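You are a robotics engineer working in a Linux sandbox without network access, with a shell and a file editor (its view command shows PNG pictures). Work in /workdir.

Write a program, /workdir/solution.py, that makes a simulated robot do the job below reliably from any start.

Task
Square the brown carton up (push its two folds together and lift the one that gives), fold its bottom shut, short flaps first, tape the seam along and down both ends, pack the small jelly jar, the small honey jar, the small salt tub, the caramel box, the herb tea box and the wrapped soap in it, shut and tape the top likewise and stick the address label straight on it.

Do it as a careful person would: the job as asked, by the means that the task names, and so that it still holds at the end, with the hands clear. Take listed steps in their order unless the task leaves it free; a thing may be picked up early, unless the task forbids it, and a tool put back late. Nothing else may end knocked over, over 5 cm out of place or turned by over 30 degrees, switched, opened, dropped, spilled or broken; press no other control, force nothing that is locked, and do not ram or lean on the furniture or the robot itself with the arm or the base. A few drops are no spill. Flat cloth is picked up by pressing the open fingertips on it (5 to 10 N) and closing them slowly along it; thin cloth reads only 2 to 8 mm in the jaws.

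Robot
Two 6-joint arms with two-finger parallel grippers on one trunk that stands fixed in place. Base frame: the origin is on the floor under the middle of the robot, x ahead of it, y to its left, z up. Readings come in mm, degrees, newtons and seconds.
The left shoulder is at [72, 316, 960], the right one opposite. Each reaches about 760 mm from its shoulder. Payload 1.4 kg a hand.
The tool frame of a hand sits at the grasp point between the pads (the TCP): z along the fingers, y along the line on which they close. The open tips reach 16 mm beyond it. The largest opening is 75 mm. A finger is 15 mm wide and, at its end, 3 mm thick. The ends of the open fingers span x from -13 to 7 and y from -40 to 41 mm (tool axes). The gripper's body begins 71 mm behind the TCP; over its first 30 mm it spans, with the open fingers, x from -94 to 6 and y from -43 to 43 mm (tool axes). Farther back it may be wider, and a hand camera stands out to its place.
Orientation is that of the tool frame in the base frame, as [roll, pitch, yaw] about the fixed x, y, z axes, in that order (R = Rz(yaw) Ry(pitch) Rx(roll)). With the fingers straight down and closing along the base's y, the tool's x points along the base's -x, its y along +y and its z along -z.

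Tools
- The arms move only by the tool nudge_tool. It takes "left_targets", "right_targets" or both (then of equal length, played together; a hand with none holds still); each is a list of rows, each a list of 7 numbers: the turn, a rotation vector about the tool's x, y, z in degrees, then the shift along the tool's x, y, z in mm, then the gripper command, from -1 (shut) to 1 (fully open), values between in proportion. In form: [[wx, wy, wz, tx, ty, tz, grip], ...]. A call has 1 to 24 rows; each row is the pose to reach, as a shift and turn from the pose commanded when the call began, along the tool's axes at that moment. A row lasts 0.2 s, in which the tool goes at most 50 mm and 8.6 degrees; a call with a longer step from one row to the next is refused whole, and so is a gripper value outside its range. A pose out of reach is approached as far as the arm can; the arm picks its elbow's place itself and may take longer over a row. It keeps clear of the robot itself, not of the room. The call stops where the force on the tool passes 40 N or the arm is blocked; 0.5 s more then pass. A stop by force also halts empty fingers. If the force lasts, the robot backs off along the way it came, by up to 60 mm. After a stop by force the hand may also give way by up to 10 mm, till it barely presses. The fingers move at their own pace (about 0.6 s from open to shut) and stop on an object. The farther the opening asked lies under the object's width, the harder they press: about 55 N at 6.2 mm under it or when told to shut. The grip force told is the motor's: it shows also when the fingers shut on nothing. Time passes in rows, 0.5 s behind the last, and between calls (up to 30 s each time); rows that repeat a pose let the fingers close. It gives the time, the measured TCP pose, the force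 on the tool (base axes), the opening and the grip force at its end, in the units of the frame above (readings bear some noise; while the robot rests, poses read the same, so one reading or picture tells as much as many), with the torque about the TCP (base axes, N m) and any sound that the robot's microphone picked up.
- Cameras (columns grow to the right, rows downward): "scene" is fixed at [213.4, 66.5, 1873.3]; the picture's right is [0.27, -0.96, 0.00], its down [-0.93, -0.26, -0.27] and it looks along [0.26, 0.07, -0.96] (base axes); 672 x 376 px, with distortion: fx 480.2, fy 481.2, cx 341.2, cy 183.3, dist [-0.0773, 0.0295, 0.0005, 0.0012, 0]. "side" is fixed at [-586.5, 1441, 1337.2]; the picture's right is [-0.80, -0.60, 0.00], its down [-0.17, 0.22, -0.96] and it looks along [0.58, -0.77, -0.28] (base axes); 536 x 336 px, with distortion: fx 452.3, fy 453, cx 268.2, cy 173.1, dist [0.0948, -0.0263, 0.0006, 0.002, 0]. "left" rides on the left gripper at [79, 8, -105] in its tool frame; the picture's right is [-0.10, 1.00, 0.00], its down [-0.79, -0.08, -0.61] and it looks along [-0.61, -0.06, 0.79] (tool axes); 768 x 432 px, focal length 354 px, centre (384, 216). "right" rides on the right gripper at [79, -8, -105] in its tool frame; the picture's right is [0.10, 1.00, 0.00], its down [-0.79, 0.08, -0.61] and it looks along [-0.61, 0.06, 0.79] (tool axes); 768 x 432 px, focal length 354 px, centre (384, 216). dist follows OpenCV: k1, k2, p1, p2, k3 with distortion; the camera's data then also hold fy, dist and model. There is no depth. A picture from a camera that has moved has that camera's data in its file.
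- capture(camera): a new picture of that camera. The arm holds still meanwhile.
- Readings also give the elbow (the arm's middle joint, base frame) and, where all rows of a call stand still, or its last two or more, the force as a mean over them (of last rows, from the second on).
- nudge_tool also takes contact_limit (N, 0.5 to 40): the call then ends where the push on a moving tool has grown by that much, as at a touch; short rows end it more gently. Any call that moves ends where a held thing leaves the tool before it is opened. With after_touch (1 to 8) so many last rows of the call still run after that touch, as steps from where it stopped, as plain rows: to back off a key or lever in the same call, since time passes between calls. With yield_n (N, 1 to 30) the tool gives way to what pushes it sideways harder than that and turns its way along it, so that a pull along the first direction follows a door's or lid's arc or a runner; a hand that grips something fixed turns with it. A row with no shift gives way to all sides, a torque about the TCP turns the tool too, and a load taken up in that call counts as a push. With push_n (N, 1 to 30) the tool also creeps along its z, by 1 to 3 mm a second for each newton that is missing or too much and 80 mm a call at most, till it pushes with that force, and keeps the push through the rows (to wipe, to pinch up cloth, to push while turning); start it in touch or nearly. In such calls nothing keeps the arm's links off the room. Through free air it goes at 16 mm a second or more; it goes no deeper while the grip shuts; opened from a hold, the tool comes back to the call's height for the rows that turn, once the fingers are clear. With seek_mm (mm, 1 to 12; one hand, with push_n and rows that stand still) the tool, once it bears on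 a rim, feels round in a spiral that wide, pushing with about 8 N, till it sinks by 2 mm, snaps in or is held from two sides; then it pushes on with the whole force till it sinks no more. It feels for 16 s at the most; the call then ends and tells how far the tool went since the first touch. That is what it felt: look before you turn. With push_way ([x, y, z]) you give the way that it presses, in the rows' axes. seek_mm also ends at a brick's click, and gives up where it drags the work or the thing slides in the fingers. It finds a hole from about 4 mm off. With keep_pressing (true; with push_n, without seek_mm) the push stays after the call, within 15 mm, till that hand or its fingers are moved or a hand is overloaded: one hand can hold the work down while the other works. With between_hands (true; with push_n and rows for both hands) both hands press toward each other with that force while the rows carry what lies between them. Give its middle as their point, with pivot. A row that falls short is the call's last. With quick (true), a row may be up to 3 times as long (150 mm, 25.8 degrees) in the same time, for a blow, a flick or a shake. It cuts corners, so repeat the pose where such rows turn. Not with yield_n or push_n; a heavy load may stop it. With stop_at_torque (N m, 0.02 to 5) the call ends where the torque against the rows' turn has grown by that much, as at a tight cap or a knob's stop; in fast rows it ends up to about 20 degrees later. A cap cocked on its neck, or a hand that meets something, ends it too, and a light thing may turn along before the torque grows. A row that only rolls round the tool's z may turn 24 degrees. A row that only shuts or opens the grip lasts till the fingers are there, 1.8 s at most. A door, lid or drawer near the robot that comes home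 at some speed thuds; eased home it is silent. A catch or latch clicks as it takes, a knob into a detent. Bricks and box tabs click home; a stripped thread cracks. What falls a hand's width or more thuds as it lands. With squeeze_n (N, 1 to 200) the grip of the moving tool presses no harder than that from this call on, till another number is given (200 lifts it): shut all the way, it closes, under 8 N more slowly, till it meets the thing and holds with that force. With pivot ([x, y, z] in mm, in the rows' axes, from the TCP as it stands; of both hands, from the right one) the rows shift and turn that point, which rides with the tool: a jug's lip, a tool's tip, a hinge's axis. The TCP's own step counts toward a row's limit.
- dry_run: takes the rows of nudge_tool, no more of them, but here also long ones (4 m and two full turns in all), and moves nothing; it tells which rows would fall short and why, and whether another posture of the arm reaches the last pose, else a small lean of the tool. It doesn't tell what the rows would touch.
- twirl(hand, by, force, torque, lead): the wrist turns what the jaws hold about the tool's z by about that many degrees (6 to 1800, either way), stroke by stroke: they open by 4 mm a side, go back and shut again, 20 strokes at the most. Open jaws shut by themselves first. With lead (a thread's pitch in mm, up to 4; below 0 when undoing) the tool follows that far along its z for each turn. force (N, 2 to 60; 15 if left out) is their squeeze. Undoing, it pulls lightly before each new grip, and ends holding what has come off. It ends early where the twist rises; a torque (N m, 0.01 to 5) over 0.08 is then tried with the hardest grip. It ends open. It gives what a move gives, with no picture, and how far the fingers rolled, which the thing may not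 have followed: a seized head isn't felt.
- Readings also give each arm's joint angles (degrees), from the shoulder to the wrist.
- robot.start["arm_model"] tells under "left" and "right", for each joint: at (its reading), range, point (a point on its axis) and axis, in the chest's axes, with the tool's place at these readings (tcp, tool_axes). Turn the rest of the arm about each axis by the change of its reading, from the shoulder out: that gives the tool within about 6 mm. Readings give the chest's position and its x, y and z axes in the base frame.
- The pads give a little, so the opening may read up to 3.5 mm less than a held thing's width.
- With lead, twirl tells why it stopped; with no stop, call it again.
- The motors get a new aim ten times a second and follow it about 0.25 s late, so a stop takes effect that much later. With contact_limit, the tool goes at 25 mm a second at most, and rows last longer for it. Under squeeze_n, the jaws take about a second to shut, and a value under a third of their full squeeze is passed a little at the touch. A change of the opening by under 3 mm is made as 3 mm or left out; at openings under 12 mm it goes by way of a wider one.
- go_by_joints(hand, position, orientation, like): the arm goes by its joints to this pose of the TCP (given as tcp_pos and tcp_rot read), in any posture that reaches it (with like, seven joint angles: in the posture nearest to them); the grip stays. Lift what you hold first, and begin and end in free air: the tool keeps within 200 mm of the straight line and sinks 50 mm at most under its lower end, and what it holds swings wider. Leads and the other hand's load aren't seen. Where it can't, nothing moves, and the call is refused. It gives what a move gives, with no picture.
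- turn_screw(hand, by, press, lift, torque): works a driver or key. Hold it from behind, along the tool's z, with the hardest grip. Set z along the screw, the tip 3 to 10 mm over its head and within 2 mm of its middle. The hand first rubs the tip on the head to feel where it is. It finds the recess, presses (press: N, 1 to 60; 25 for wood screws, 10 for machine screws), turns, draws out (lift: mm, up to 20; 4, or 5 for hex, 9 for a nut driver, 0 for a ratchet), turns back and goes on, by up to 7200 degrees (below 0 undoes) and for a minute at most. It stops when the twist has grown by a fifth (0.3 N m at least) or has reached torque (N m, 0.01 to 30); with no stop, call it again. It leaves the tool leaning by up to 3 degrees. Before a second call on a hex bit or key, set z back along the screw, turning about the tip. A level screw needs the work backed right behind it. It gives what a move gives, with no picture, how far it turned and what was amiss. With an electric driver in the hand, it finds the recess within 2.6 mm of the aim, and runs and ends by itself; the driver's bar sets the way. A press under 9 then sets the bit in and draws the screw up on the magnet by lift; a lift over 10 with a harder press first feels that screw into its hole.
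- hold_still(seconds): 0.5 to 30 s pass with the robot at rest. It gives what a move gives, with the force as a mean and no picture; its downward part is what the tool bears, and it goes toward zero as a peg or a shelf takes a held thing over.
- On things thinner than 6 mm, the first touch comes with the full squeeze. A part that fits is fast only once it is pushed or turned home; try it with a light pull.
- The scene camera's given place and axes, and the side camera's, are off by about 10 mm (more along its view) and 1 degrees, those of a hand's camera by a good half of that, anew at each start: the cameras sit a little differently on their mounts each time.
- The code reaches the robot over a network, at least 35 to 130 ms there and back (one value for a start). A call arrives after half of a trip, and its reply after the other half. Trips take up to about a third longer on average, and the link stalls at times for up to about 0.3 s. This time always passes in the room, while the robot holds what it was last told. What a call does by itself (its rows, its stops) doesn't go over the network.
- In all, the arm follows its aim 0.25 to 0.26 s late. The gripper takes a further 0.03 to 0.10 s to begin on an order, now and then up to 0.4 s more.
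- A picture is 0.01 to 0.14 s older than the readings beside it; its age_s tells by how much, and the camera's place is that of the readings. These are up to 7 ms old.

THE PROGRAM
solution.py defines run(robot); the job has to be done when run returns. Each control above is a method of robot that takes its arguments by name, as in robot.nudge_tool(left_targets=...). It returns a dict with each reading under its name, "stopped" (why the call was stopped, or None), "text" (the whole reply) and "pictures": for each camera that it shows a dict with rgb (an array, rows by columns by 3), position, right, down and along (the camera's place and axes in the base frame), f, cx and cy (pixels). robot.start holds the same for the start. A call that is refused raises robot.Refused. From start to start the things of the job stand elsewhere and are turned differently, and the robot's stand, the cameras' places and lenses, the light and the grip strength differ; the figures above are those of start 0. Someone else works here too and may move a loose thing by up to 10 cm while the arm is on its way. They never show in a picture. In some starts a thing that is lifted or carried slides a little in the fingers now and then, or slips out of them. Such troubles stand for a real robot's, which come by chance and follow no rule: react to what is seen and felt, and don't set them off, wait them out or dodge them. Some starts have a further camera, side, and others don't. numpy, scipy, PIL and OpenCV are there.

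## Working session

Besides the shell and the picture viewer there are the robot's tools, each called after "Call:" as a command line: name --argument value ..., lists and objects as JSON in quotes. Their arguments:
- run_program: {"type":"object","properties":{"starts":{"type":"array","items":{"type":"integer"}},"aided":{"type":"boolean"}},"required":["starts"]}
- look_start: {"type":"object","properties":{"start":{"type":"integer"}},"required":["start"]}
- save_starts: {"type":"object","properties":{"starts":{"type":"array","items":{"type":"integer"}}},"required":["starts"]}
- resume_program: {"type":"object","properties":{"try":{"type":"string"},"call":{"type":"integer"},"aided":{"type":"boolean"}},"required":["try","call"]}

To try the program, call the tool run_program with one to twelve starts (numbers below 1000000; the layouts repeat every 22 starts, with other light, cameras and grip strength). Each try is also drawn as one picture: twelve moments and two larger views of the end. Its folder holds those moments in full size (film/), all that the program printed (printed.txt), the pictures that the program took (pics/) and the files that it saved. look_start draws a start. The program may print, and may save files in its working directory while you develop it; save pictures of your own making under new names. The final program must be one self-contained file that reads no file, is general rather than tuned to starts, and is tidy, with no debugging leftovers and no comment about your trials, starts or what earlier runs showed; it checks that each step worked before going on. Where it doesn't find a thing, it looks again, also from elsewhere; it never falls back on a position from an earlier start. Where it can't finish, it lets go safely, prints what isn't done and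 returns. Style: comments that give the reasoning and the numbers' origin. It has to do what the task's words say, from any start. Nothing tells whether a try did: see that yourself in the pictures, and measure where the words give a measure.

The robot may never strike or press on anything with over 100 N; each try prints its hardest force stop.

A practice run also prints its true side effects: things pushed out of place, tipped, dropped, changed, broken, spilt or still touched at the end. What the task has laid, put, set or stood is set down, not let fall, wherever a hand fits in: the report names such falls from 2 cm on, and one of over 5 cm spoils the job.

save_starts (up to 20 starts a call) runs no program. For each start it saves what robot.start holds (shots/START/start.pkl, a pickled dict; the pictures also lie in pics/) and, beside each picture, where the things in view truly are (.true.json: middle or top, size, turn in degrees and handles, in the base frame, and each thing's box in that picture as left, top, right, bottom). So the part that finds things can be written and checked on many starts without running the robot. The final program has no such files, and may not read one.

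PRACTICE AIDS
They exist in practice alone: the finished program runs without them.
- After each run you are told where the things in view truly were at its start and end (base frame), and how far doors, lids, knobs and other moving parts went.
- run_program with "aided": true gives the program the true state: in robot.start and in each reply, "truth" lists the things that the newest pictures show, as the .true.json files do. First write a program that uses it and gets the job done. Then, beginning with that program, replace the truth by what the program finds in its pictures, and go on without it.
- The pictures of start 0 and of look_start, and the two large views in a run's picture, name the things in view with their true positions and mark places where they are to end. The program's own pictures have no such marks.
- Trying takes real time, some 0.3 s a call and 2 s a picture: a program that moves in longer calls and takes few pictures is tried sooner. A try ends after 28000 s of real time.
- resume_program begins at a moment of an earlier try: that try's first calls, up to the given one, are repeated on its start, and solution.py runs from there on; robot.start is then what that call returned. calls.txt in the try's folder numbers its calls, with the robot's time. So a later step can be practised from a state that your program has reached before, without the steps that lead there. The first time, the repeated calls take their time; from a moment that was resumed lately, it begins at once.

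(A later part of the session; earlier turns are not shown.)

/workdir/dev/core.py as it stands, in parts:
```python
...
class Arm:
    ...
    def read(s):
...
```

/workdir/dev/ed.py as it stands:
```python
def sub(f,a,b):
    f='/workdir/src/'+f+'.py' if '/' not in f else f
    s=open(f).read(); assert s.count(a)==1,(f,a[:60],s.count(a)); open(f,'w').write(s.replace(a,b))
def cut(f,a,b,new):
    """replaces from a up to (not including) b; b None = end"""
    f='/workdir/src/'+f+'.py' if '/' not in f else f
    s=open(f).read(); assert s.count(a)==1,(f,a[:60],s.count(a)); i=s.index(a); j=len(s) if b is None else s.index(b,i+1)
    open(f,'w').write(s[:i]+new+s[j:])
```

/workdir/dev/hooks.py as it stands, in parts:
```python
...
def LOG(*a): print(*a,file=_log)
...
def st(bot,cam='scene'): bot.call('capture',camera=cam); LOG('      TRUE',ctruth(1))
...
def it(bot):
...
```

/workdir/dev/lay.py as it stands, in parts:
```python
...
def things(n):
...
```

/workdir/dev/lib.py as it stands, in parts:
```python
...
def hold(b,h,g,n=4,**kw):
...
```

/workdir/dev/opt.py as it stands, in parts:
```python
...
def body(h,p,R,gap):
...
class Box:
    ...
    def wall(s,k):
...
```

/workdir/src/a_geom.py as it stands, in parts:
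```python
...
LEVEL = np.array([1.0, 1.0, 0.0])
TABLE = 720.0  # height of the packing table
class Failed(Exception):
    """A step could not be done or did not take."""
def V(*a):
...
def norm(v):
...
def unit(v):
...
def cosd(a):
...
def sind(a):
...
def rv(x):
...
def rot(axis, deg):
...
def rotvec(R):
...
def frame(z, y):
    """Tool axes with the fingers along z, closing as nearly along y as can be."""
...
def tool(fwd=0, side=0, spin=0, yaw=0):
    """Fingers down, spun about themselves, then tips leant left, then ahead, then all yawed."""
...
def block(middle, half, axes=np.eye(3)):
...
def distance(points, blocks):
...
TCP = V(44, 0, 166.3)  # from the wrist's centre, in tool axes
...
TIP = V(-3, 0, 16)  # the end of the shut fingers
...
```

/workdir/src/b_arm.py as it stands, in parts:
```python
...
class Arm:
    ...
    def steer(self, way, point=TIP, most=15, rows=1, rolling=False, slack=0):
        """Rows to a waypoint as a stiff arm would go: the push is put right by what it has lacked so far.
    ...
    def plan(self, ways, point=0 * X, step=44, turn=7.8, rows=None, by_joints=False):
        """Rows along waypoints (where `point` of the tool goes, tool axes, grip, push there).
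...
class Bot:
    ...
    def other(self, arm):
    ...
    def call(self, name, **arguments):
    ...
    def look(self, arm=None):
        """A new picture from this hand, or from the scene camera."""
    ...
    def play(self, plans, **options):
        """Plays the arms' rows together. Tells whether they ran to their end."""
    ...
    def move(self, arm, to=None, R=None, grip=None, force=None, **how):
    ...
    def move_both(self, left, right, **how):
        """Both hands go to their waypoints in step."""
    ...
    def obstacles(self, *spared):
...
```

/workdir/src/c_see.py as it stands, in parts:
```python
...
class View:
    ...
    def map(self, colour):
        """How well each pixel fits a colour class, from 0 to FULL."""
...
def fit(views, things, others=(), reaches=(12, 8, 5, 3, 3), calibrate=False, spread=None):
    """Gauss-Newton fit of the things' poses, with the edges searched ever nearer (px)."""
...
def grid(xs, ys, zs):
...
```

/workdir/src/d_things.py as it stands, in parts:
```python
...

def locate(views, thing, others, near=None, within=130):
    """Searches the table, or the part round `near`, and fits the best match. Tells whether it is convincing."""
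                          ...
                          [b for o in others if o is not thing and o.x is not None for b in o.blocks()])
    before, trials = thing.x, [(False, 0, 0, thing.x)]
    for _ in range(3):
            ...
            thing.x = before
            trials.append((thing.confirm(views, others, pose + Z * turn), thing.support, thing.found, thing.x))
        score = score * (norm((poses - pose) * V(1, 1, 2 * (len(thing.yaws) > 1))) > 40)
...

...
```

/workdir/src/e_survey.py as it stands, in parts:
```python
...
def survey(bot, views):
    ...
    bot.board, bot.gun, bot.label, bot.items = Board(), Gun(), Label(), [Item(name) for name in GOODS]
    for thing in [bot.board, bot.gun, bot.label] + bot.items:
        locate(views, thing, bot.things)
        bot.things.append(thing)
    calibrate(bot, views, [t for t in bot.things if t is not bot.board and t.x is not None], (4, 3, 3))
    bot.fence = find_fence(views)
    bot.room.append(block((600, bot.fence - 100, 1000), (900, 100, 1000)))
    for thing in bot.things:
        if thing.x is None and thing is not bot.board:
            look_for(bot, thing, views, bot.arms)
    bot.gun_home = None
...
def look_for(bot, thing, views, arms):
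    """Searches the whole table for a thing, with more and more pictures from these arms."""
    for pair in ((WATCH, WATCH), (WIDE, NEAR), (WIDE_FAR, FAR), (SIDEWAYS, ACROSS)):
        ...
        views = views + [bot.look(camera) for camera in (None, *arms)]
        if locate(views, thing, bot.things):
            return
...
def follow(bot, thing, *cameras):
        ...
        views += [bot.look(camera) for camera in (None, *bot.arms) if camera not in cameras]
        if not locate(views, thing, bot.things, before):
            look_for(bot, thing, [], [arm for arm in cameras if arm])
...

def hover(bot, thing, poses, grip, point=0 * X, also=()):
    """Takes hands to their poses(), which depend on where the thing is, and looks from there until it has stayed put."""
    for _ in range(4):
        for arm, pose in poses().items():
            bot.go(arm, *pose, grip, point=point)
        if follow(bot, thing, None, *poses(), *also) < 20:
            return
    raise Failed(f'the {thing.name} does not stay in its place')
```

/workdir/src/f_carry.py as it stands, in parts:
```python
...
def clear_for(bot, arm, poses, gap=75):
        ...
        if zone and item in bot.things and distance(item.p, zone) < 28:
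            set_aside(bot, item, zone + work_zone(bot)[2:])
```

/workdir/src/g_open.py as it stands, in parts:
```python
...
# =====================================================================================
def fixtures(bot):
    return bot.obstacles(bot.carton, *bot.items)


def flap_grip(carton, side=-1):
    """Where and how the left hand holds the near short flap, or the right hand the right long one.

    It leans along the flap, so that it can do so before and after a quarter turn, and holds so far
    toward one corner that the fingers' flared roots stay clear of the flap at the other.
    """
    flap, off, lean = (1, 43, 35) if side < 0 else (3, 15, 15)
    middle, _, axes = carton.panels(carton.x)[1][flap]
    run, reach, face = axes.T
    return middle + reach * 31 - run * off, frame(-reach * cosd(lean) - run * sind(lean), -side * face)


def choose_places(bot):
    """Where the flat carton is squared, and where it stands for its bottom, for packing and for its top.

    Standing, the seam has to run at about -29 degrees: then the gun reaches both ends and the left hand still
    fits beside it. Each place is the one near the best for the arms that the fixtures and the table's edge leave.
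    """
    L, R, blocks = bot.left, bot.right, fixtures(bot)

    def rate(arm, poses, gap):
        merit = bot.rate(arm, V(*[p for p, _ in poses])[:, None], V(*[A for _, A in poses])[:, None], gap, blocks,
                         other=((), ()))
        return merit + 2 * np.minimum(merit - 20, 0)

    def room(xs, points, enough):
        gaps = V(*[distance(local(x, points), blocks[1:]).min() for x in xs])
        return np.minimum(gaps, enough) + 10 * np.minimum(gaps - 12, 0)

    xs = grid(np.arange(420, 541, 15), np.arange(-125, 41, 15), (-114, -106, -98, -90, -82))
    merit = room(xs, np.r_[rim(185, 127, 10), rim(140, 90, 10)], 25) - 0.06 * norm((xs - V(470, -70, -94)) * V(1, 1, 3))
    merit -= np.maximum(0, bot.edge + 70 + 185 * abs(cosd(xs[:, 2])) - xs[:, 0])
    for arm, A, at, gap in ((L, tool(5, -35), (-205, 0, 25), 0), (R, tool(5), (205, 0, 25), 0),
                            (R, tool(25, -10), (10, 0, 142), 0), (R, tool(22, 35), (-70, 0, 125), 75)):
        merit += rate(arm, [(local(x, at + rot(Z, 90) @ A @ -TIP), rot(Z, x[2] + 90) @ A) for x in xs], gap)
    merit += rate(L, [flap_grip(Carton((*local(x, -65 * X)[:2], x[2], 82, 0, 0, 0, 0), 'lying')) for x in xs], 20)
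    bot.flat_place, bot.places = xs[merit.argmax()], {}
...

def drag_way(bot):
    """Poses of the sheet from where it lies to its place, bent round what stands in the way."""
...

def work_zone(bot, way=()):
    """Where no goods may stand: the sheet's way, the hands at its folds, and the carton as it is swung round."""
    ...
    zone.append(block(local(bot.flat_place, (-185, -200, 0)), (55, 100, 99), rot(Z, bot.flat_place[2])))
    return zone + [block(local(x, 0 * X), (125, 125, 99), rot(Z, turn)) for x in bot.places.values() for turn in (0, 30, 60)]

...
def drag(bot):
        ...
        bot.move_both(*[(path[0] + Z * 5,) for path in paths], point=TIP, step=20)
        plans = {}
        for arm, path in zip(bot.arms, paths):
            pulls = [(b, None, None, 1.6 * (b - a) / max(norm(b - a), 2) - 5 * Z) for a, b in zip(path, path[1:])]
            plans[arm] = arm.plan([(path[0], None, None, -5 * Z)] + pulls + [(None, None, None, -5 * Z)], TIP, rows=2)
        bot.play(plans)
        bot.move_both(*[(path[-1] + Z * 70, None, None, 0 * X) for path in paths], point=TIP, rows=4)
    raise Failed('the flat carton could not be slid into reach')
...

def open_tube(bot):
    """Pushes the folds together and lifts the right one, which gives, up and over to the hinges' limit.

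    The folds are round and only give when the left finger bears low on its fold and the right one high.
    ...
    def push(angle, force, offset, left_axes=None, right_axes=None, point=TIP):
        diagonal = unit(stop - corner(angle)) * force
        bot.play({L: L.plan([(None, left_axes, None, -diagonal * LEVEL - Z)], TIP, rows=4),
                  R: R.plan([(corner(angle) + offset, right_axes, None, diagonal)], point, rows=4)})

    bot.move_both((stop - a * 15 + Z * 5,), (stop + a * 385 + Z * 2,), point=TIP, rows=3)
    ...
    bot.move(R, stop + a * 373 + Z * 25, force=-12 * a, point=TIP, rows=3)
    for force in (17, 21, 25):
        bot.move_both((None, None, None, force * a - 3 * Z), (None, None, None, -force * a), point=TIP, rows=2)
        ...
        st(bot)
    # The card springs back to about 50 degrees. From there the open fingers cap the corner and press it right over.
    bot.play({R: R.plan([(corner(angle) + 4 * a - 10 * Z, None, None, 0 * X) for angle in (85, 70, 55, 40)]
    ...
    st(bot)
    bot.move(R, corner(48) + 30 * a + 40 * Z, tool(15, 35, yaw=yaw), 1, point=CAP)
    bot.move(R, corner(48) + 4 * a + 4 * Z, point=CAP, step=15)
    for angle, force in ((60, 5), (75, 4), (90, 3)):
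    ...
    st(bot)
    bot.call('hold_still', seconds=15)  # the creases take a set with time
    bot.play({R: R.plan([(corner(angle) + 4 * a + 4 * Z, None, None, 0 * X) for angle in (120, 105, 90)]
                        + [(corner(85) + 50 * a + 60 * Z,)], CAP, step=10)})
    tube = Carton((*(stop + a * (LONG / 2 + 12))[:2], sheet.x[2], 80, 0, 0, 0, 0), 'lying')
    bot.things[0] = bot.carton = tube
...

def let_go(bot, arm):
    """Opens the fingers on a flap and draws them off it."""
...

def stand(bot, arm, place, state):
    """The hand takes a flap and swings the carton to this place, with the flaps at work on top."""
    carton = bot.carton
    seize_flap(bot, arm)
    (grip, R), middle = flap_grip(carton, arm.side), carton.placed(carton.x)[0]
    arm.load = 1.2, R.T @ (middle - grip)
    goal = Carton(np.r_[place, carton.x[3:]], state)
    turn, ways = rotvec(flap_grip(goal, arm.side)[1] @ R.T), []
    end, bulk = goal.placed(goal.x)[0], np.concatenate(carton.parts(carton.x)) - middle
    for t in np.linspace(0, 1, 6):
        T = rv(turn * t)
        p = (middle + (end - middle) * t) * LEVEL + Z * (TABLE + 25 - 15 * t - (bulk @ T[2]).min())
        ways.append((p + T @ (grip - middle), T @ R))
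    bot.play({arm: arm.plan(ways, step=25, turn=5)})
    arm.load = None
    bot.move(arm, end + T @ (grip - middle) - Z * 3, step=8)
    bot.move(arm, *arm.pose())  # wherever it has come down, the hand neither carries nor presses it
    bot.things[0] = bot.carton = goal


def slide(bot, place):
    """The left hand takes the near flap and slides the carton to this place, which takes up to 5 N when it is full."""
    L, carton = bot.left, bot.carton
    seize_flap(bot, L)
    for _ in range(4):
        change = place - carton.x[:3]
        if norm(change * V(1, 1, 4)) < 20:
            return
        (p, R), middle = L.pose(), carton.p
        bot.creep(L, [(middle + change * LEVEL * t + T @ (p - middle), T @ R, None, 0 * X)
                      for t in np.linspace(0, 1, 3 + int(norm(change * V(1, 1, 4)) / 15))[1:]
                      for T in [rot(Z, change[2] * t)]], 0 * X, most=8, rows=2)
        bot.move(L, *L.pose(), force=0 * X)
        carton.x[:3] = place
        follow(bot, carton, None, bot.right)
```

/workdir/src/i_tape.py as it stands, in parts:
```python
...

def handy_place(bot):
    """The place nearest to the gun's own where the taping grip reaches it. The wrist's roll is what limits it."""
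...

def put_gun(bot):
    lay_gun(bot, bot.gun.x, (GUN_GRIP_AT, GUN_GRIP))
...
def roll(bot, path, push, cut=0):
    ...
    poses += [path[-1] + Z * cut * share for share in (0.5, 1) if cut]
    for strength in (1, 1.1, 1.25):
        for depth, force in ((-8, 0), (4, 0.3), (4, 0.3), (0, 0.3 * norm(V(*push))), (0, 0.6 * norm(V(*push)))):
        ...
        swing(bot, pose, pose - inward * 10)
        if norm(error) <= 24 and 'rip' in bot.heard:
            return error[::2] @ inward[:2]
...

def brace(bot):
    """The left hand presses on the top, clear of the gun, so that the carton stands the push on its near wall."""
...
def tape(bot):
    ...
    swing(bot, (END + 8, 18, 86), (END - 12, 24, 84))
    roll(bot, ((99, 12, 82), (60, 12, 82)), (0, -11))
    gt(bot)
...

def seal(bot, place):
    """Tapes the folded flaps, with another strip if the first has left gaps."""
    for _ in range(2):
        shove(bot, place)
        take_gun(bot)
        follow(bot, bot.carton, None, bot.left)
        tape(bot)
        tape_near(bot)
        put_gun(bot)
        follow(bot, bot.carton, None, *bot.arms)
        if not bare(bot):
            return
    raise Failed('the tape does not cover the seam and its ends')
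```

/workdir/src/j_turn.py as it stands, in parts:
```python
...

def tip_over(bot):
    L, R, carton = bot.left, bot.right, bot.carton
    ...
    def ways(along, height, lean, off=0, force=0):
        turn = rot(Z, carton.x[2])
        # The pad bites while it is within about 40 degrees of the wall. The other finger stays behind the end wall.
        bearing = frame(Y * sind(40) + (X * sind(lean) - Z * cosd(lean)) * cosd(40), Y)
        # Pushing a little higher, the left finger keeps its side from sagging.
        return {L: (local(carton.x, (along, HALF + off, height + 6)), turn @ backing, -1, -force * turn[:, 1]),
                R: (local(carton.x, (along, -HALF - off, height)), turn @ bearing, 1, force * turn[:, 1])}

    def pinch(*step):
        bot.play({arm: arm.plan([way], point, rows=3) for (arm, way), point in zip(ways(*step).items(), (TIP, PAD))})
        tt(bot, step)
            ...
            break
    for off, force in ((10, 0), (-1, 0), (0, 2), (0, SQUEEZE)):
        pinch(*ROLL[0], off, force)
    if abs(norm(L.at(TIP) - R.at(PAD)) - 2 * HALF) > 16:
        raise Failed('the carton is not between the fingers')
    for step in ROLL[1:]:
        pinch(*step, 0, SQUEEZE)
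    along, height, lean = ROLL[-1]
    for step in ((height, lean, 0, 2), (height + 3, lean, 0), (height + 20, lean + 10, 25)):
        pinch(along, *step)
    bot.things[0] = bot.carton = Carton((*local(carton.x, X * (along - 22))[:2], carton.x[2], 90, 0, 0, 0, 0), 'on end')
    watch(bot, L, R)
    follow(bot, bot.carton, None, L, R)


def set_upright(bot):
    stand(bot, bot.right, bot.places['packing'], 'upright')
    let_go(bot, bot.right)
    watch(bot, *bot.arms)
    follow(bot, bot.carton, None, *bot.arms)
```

```bash
cd /workdir; export OMP_NUM_THREADS=1; cat > /tmp/e.py <<'E'
exec(open('/workdir/dev/ed.py').read())
# ---- seeing: no search on the fence, glance, recognise
cut('d_things','def locate(views, thing, others','    before, trials =','''def locate(bot, views, thing, near=None, within=130):
    """Searches the table, or the part round `near`, and fits the best match. Tells whether it is convincing."""
    xs, ys = (np.arange(230, 960, 10), np.arange(-650, 800, 10)) if near is None else \\
        (np.arange(c - within, c + within + 1, 10) for c in near[:2])
    poses, score = search(views, thing.probes(), xs, ys, thing.yaws, bot.obstacles(thing))
''')
sub('d_things','thing.confirm(views, others, pose + Z * turn)','thing.confirm(views, bot.things, pose + Z * turn)')
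sub('e_survey','''    for thing in [bot.board, bot.gun, bot.label] + bot.items:
        locate(views, thing, bot.things)
''','''    bot.fence = find_fence(views)
    bot.room.append(block((600, bot.fence - 100, 1000), (900, 100, 1000)))
    for thing in [bot.board, bot.gun, bot.label] + bot.items:
        locate(bot, views, thing)
''')
sub('e_survey','''(4, 3, 3))
    bot.fence = find_fence(views)
    bot.room.append(block((600, bot.fence - 100, 1000), (900, 100, 1000)))
''','''(4, 3, 3))
''')
sub('e_survey','''"""Searches the whole table for a thing, with more and more pictures from these arms."""''','''"""Searches for a thing with more and more pictures from these arms: for goods, on the whole table."""''')
sub('e_survey','if locate(views, thing, bot.things):','if locate(bot, views, thing, None if isinstance(thing, Item) else thing.x, 230):')
sub('e_survey','if not locate(views, thing, bot.things, before):','if not locate(bot, views, thing, before):')
sub('e_survey','def hover(bot','''def glance(bot, *cameras):
    """Follows the carton while a hand holds and partly hides it. It cannot have gone far, so a poor fit is dropped."""
    carton, before = bot.carton, bot.carton.x
    fit([bot.look(camera) for camera in cameras], [carton], bot.things, (14, 10, 7, 5, 3), spread=V(10, 10, 5, 3, 4, 4, 4, 4))
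    if carton.support < 0.55 or carton.found < 60:
        carton.x = before


def recognise(bot, *cartons):
    """Looks which of these ways the carton stands, each with its likely place. The first is the one expected."""
    watch(bot, *bot.arms)
    views = [bot.look(camera) for camera in (None, *bot.arms)]

    def merit(carton):
        bot.things[0] = bot.carton = carton
        return locate(bot, views, carton, carton.x) * carton.support

    merits = [merit(cartons[0])]
    if merits[0] < 0.75:
        merits += [merit(carton) - 0.05 for carton in cartons[1:]]
    bot.things[0] = bot.carton = cartons[np.argmax(merits)]
    LOG('    recognise', bot.carton.state, np.round(merits, 2).tolist(), bot.carton.x.round())
    if max(merits) <= 0:
        look_for(bot, bot.carton, views, bot.arms)


def hover(bot''')
# ---- places
cut('g_open','def fixtures(bot)','def drag_way','''def fixtures(bot):
    return bot.obstacles(bot.carton, *bot.items)


def flap_grip(carton, side=-1, steeper=0):
    """Where and how the left hand holds the near short flap, or the right hand the right long one.

    It leans along the flap, so that it can do so before and after a quarter turn, and holds so far
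    toward one corner that the fingers' flared roots stay clear of the flap at the other.
    """
    flap, off, lean = (1, 43 + steeper / 3, 35 + steeper) if side < 0 else (3, 15, 15)
    middle, _, axes = carton.panels(carton.x)[1][flap]
    run, reach, face = axes.T
    return middle + reach * 31 - run * off, frame(-reach * cosd(lean) - run * sind(lean), -side * face)


def over_flap(carton, side, steeper=0):
    """The pose from which the open fingers go onto the flap. Where that is level, they come in from above."""
    (grip, R), up = flap_grip(carton, side, steeper), carton.placed(carton.x)[3]
    return (grip + up * 42, R) if up[2] > 0.5 else (grip + up * 34 + Z * 12, rot(R[:, 1], 8) @ R)


def rate_poses(bot, arm, poses, gap, blocks):
    """The merit of single poses (TCP, tool axes), where a want of room or reach counts threefold."""
    ps, Rs = (V(*part)[:, None] for part in zip(*poses))
    merit = bot.rate(arm, ps, Rs, gap, blocks, other=((), ()))
    return merit + 2 * np.minimum(merit - 20, 0)


def rate_room(xs, points, blocks, enough):
    gaps = V(*[distance(local(x, points), blocks).min() for x in xs])
    return np.minimum(gaps, enough) + 10 * np.minimum(gaps - 12, 0)


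def choose_places(bot):
    """Where the carton stands for its bottom, for packing and for its top.

    The seam has to run at about -32 degrees: then the gun reaches both ends and the left hand still fits beside it.
    Each place is the one near the best for the arms that the board, the feeder and the table's edge leave.
    """
    L, R, blocks = bot.left, bot.right, bot.obstacles(bot.carton, bot.gun, *bot.items)
    xs, bot.places = grid(np.arange(420, 541, 10), np.arange(-155, 41, 10), (-28, -32, -36, -40)), {}
    free = rate_room(xs, rim(130, 82, 40), blocks[1:], 30) - 0.6 * np.maximum(0, bot.edge + 100 - xs[:, 0])
    for job, state, best in (('bottom', 'on flaps', (470, -45, -32)), ('packing', 'upright', (460, 5, -32)),
                             ('top', 'upright', (500, -55, -32))):
        cartons = [Carton((*x, 90, 0, 0, 0, 0), state) for x in xs]
        merit = free - 0.12 * norm((xs - best) * V(1, 1, 6)) + rate_poses(bot, L, map(flap_grip, cartons), 20, blocks)
        if job == 'packing':
            merit += 0.3 * rate_poses(bot, R, [flap_grip(c, 1) for c in cartons], 20, blocks)
        else:
            for along, angle in ((END, 96), (-END, 38)):
                merit += rate_poses(bot, R, [gun_hand(c, along, DOWN, angle) for c in cartons], 24, blocks)
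            merit -= 3 * np.maximum(0, 0.08 * xs[:, 1] - xs[:, 2] - 29)  # beyond that, the left arm is in the gun's way
        if job == 'bottom':
            merit += rate_poses(bot, R, [(p - A @ PAD, A) for x in xs for p, A in [bearing(x, *ROLL[0], 10)]], 75, blocks)
        bot.places[job] = xs[merit.argmax()]


def standing_zone(bot):
    """What the carton sweeps as it is swung round at its places."""
    return [block(local(x, 0 * X), (125, 125, 99), rot(Z, turn)) for x in bot.places.values() for turn in (0, 30, 60)]


def choose_flat_place(bot):
    """Where the sheet is squared up: both hands get at its folds, and then the left one at a flap."""
    L, R, blocks = bot.left, bot.right, fixtures(bot)
    xs = grid(np.arange(420, 541, 15), np.arange(-125, 41, 15), (-114, -106, -98, -90, -82))
    merit = rate_room(xs, np.r_[rim(185, 127, 10), rim(140, 90, 10)], blocks[1:], 25) - 0.06 * norm((xs - V(470, -70, -98)) * V(1, 1, 3))
    merit -= np.maximum(0, bot.edge + 70 + 185 * abs(cosd(xs[:, 2])) - xs[:, 0])
    for arm, A, at, gap in ((L, tool(5, -35), (-205, 0, 25), 0), (R, tool(5), (205, 0, 25), 0),
                            (R, tool(25, -10), (10, 0, 142), 0), (R, tool(22, 35), (-70, 0, 125), 75)):
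        poses = [(local(x, at + rot(Z, 90) @ A @ -TIP), rot(Z, x[2] + 90) @ A) for x in xs]
        merit += rate_poses(bot, arm, poses, gap, blocks)
    tubes = [Carton((*local(x, -75 * X)[:2], x[2], 90, 0, 0, 0, 0), 'lying') for x in xs]
    bot.flat_place = xs[(merit + rate_poses(bot, L, [over_flap(tube, -1, 8) for tube in tubes], 45, blocks)).argmax()]


''')
sub('g_open','''    return zone + [block(local(x, 0 * X), (125, 125, 99), rot(Z, turn)) for x in bot.places.values() for turn in (0, 30, 60)]''','''    return zone + standing_zone(bot)''')
sub('g_open','def work_zone(bot, way=()):','def work_zone(bot, way):')
sub('f_carry','zone + work_zone(bot)[2:]','zone + standing_zone(bot)')
cut('g_open','''        plans = {}
        for arm, path in zip(bot.arms, paths):
            pulls''','''        bot.move_both(*[(path[-1] + Z * 70''','''        bot.move_both(*[(path[0], None, None, -5 * Z) for path in paths], point=TIP, rows=2)
        for i in (*range(1, 9), 8, 8):
            pulls = unit(paths[:, i] - paths[:, i - 1] + 1e-6) * 1.6 * (i < 8)
            bot.play({arm: arm.steer((path[i], None, None, pull - 5 * Z), most=9, rows=2, rolling=True, slack=4)
                      for arm, path, pull in zip(bot.arms, paths, pulls)})
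        bot.move_both(*[(arm.at(TIP), None, None, -Z) for arm in bot.arms], point=TIP, rows=2)
''')
sub('g_open','''    for _ in range(4):
        watch(bot, *bot.arms)
        follow(bot, sheet, None, *bot.arms)
        if norm((sheet.x - bot.flat_place) * V(1, 1, 3)) < 25:
            return
''','''    for enough in (22, 22, 30, 45, 60):
        watch(bot, *bot.arms)
        follow(bot, sheet, None, *bot.arms)
        if norm((sheet.x - bot.flat_place) * V(1, 1, 3)) < enough:
            return
''')
# ---- opening with retries
sub('g_open','''def open_tube(bot):
    """Pushes the folds together and lifts the right one, which gives, up and over to the hinges' limit.
''','''def open_tube(bot, most):
    """Pushes the folds together and lifts the right one, which gives, up and over. Tells whether it gave.
''')
sub('g_open','''        bot.play({L: L.plan([(None, left_axes, None, -diagonal * LEVEL - Z)], TIP, rows=4),
                  R: R.plan([(corner(angle) + offset, right_axes, None, diagonal)], point, rows=4)})
''','''        return bot.play({L: L.plan([(None, left_axes, None, -diagonal * LEVEL - Z)], TIP, rows=4),
                         R: R.plan([(corner(angle) + offset, right_axes, None, diagonal)], point, rows=4)})

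    def raise_fold(angle, force):
        ran = push(angle, force, 4 * a - 10 * Z, tool(5, -max(35, angle - 62), yaw=yaw), tool(5 + angle / 5, -angle / 10, yaw=yaw))
        return ran and abs(norm(L.at(TIP) - R.at(TIP)) - norm(corner(angle) - stop) - 6) < 20
''')
cut('g_open','    for force in (17, 21, 25):','    # The card springs back to about 50','''    if not (all(bot.move_both((None, None, None, force * a - 3 * Z), (None, None, None, -force * a), point=TIP, rows=2)
                for force in np.linspace(12, most, 4)[1:])
            and all(raise_fold(*step) for step in ((13, 18), (22, 14), (32, 12), (45, 9), (60, 7)))):
        bot.move_both(*[(arm.at(TIP), None, None, 0 * X) for arm in bot.arms], point=TIP, rows=4)
        lift(bot, L, R)
        return False
    for step in ((75, 5), (90, 4), (100, 3)):
        raise_fold(*step)
''')
sub('g_open','''    st(bot)
    bot.move(R, corner(48) + 30''','''    bot.move(R, corner(48) + 30''')
sub('g_open','''    st(bot)
    bot.call('hold_still\'''','''    bot.call('hold_still\'''')
cut('g_open','    tube = Carton((*(stop','def let_go','''    recognise(bot, Carton((*(stop + a * (LONG / 2 + 12))[:2], sheet.x[2], 80, 0, 0, 0, 0), 'lying'), sheet)
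    return bot.carton is not sheet


def square_up(bot):
    choose_places(bot)
    make_gun_handy(bot)
    choose_flat_place(bot)
    LOG('places', bot.flat_place, *bot.places.values(), bot.gun.x.round(), bot.gun_home)
    for most in (24, 22, 26, 24):  # newtons; the creases differ, and much more counts as a blocked arm
        drag(bot)
        if open_tube(bot, most):
            return
    raise Failed('the carton did not open')


def seize_flap(bot, arm):
    """Shuts the hand on its flap. Tells how much steeper than usual it has to lean to keep off the robot's body."""
    carton = bot.carton

    def steeper():
        poses = [over_flap(carton, arm.side, more) for more in (0, 7, 14)]
        return 7 * (np.minimum(rate_poses(bot, arm, poses, 45, bot.room), 18) - V(0, 1, 2)).argmax()

    def above():
        (p, R), level = over_flap(carton, arm.side, steeper()), carton.placed(carton.x)[3][2] < 0.5
        return {arm: (p + Z * (120 if level else 13), rot(R[:, 1], 7) @ R if level else R)}

    for _ in range(3):
        hover(bot, carton, above, 0.2, also=[bot.other(arm)])
        more = steeper()
        if bot.move(arm, *over_flap(carton, arm.side, more)) and bot.move(arm, *flap_grip(carton, arm.side, more), step=12):
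            bot.play({arm: arm.plan([(None, None, -1)])}, squeeze_n=200)
            if 1 < arm.gap < 8:
                return more
        let_go(bot, arm)
    raise Failed('the flap was missed')


''')
cut('g_open','def stand(bot','def slide','''def stand(bot, arm, place, state):
    """The hand takes a flap and swings the carton to this place, with the flaps at work on top. It keeps its hold."""
    carton, steeper = bot.carton, seize_flap(bot, arm)
    (grip, R), middle = flap_grip(carton, arm.side, steeper), carton.placed(carton.x)[0]
    arm.load = 1.2, R.T @ (middle - grip)
    goal = Carton(np.r_[place, carton.x[3:]], state)
    turn, ways = rotvec(flap_grip(goal, arm.side, steeper)[1] @ R.T), []
    end, bulk = goal.placed(goal.x)[0], np.concatenate(carton.parts(carton.x)) - middle
    for t in np.linspace(0, 1, 6):
        T = rv(turn * t)
        p = (middle + (end - middle) * t) * LEVEL + Z * (TABLE + 25 - 15 * t - (bulk @ T[2]).min())
        ways.append((p + T @ (grip - middle), T @ R))
    swung = bot.play({arm: arm.plan(ways, step=25, turn=5)})
    arm.load = None
    if swung and arm.gap > 1:
        bot.move(arm, end + T @ (grip - middle) - Z * 3, step=8)
        bot.move(arm, *arm.pose())  # wherever it has come down, the hand neither carries nor presses it
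        bot.things[0] = bot.carton = goal
        return True
    bot.move(arm, grip=0)
    bot.move(arm, arm.aim[0] - arm.aim[1][:, 2] * 45, step=15)
    recognise(bot, carton, goal)
    return False


def stand_on_flaps(bot):
    """Ends with the near flap in the left hand. Folding turns the carton by about 4 degrees, which is allowed for."""
    place = bot.places['bottom'] - 4 * Z
    for _ in range(3):
        if bot.carton.state != 'lying':
            return slide(bot, place)
        if stand(bot, bot.left, place, 'on flaps'):
            return
    raise Failed('the carton could not be stood up')


''')
# ---- turning
sub('j_turn','''def tip_over(bot):''','''def bearing(x, along, height, lean, off):
    """The right pad's place and the tool axes. The pad bites while it is within about 40 degrees of the wall."""
    return (local(x, (along, -HALF - off, height)),
            rot(Z, x[2]) @ frame(Y * sind(40) + (X * sind(lean) - Z * cosd(lean)) * cosd(40), Y))


def tip_over(bot):''')
cut('j_turn','        # The pad bites while it is within about 40 degrees of the wall. The other','    def pinch','''        # Pushing a little higher, the left finger keeps its side from sagging.
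        return {L: (local(carton.x, (along, HALF + off, height + 6)), turn @ backing, -1, -force * turn[:, 1]),
                R: (*bearing(carton.x, along, height, lean, off), 1, force * turn[:, 1])}

''')
cut('j_turn','''        bot.play({arm: arm.plan([way], point, rows=3)''','''    for _ in range(4):''','''        ran = bot.play({arm: arm.plan([way], point, rows=3) for (arm, way), point in zip(ways(*step).items(), (TIP, PAD))})
        return ran and abs(norm(L.at(TIP) - R.at(PAD)) - 2 * (HALF + step[3])) < 25

''')
cut('j_turn','    for off, force in ((10, 0)',None,'''    for off, force in ((10, 0), (-1, 0), (0, 2), (0, SQUEEZE)):
        pinch(*ROLL[0], off, force)
    for along, height, lean in ROLL:
        if not pinch(along, height, lean, 0, SQUEEZE):
            break
    for step in ((height, lean, 0, 2), (height + 3, lean, 0), (height + 20, lean + 10, 25)):
        pinch(along, *step)
    recognise(bot, Carton((*local(carton.x, X * 66)[:2], carton.x[2], 90, 0, 0, 0, 0), 'on end'), carton)


def turn_over(bot):
    for _ in range(6):
        if bot.carton.state == 'upright':
            return
        if bot.carton.state == 'on flaps':
            shove(bot, bot.places['bottom'], 25)
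            tip_over(bot)
        elif stand(bot, bot.right, bot.places['packing'], 'upright'):
            let_go(bot, bot.right)
            recognise(bot, bot.carton)
    raise Failed('the carton could not be turned over')
''')
# ---- gun
cut('i_tape','def handy_place','def put_gun','''def gun_rim(x):
    return local(x, np.r_[grid((-55, 0, 55), (-12, 12), [30]), ring(55, 30) + V(133, 22, 0), grid([245], (-45, 0), [30])])


def make_gun_handy(bot):
    """Moves the gun if it crowds the carton's places, or if the wrist's roll doesn't allow the taping grip on it."""
    gun, zone = bot.gun, [block(local(x, 0 * X), (125, 95, 99), rot(Z, x[2])) for x in bot.places.values()]
    if distance(gun_rim(gun.x), zone).min() > 10 and min(bot.right.reach(p + Z * rise, A)[1] for p, A in [gun_grip(gun.x)]
                                                         for rise in (0, 45)) > 2:
        return
    xs = gun.x + grid(np.arange(-140, 61, 10), np.arange(-165, 61, 15), np.arange(-15, 46, 5))
    rims = V(*map(gun_rim, xs))
    room = np.minimum(distance(rims, bot.obstacles(gun)).min(1), distance(rims, zone).min(1) - 15)
    merit = np.minimum(rate_gun(bot, xs, (GUN_GRIP_AT, GUN_GRIP)), 17) * 3 + 2 * np.minimum(room, 15) \\
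        - 0.05 * norm((xs - gun.x) * V(1, 1, 3))
    bot.gun_home = gun.x.copy() if bot.gun_home is None else bot.gun_home
    shift_gun(bot, xs[merit.argmax()])


def return_gun(bot):
    """Lays the gun where it was at first. The carton makes way for it."""
    if bot.gun_home is None:
        return
    xs, home = bot.carton.x[:3] + grid(np.arange(-60, 31, 15), np.arange(0, 181, 15), [0]), Gun(bot.gun_home)
    blocks = home.blocks() + bot.obstacles(bot.carton, bot.gun)[1:]
    shove(bot, xs[(rate_room(xs, rim(114, 79, 30), blocks, 35) - 0.1 * norm(xs - bot.carton.x[:3])).argmax()])
    shift_gun(bot, home.x)
    bot.gun_home = None


def take_gun(bot):
    for _ in range(3):
        make_gun_handy(bot)
        if seize_gun(bot, (GUN_GRIP_AT, GUN_GRIP)):
            return lift(bot, bot.right, height=60)
    raise Failed('the tape gun is out of reach')


''')
cut('i_tape','    for strength in (1, 1.1, 1.25):','def brace','''    for strength, skip in ((1, 0), (1.1, 7), (1.2, 14)):  # a roller that lands on an edge doesn't roll
        first = path[0] + (path[1] - path[0]) * skip / norm((path[1] - path[0])[:2])
        for depth, force in ((-8, 0), (4, 0.3), (4, 0.3), (0, 0.3 * norm(V(*push))), (0, 0.6 * norm(V(*push)))):
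            guide(bot, first + inward * depth, inward * force)
        for pose in [first] + poses:
            on_track = any(norm(error := guide(bot, pose, V(*push) * strength)) < most for most in (16, 20, 24))
            if not on_track or abs(error[::2] @ inward[:2]) > 20:
                on_track = False
                break
        swing(bot, pose, pose - inward * 10)
        if on_track and 'rip' in bot.heard:
            return error[::2] @ inward[:2]
        swing(bot, pose - inward * 25, path[0] - inward * 25)
    raise Failed('the tape did not take')


''')
sub('i_tape','''            on_track = any(norm(error := guide(bot, pose, V(*push) * strength)) < most for most in (16, 20, 24))
            if not on_track or abs(error[::2] @ inward[:2]) > 20:
                on_track = False
                break
''','''            for _ in range(3):  # where it lags, the push along its way grows; where it sinks, it has left the face
                error = guide(bot, pose, V(*push) * strength)
                if norm(error) < 17 or error[::2] @ inward[:2] > 17:
                    break
            if norm(error) > 24:
                break
''')
sub('i_tape',"if on_track and 'rip'","if norm(error) <= 24 and 'rip'")
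sub('i_tape','((99, 12, 82), (60, 12, 82))','((95, 12, 82), (60, 12, 82))')
cut('i_tape','def seal',None,'''def seal(bot, place):
    """Tapes the folded flaps, with another strip if the first has left gaps."""
    L, R = bot.arms
    for _ in range(3):
        shove(bot, place)
        take_gun(bot)
        follow(bot, bot.carton, None, L)
        try:
            tape(bot)
            tape_near(bot)
        except Failed as trouble:
            LOG('   ! taping:', trouble)
            lift(bot, L, height=50)
            rest(bot, L)
        put_gun(bot)
        recognise(bot, bot.carton, Carton(np.r_[bot.carton.x[:4], 88, 88, 51, 51], bot.carton.state))
        if not bare(bot):
            return
    raise Failed('the tape does not cover the seam and its ends')
''')
E
python3 /tmp/e.py; grep -n "work_zone\|handy_place\|locate(" src/*.py dev/*.py | cut -c1-140
```

```text
src/d_things.py:290:def locate(bot, views, thing, near=None, within=130):
src/e_survey.py:79:        locate(bot, views, thing)
src/e_survey.py:103:        if locate(bot, views, thing, None if isinstance(thing, Item) else thing.x, 230):
src/e_survey.py:118:        if not locate(bot, views, thing, before):
src/e_survey.py:139:        return locate(bot, views, carton, carton.x) * carton.support
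src/g_open.py:93:def work_zone(bot, way):
src/g_open.py:102:    zone = work_zone(bot, drag_way(bot))
dev/t2.py:5:        t0=time.process_time(); ok=locate(views,t,known); print(t.name[:3],'' if ok else 'FAIL',err(t,T),round(t.score,2),round(
dev/t3.py:10:    b,views,T,c=calibrated(f'055_start{s}'); T={**layout(s),**T}; g=Gun(); locate(views,g,[c]); known=[c]
```

```bash
cd /workdir; grep -n "^def " src/g_open.py src/j_turn.py src/i_tape.py src/e_survey.py | cut -d: -f1,3 | sed 's/src\///; s/(.*//; s/\.py:def / /' | awk '{a[$1]=a[$1]" "$2} END{for(k in a)print k,a[k]}'
```

```text
g_open  fixtures flap_grip over_flap rate_poses rate_room choose_places standing_zone choose_flat_place drag_way work_zone make_room drag open_tube square_up seize_flap let_go stand stand_on_flaps slide
i_tape  gun_axes gun_hand gun_grip seize_gun lay_gun rate_gun shift_gun gun_rim make_gun_handy return_gun take_gun put_gun beside_gun hold_shut roller swing guide roll brace tape tape_near warmth peek bare seal
j_turn  backing_axes bearing tip_over turn_over
e_survey  posture rest look_round calibrate rough_errors survey watch look_for follow glance recognise hover
```

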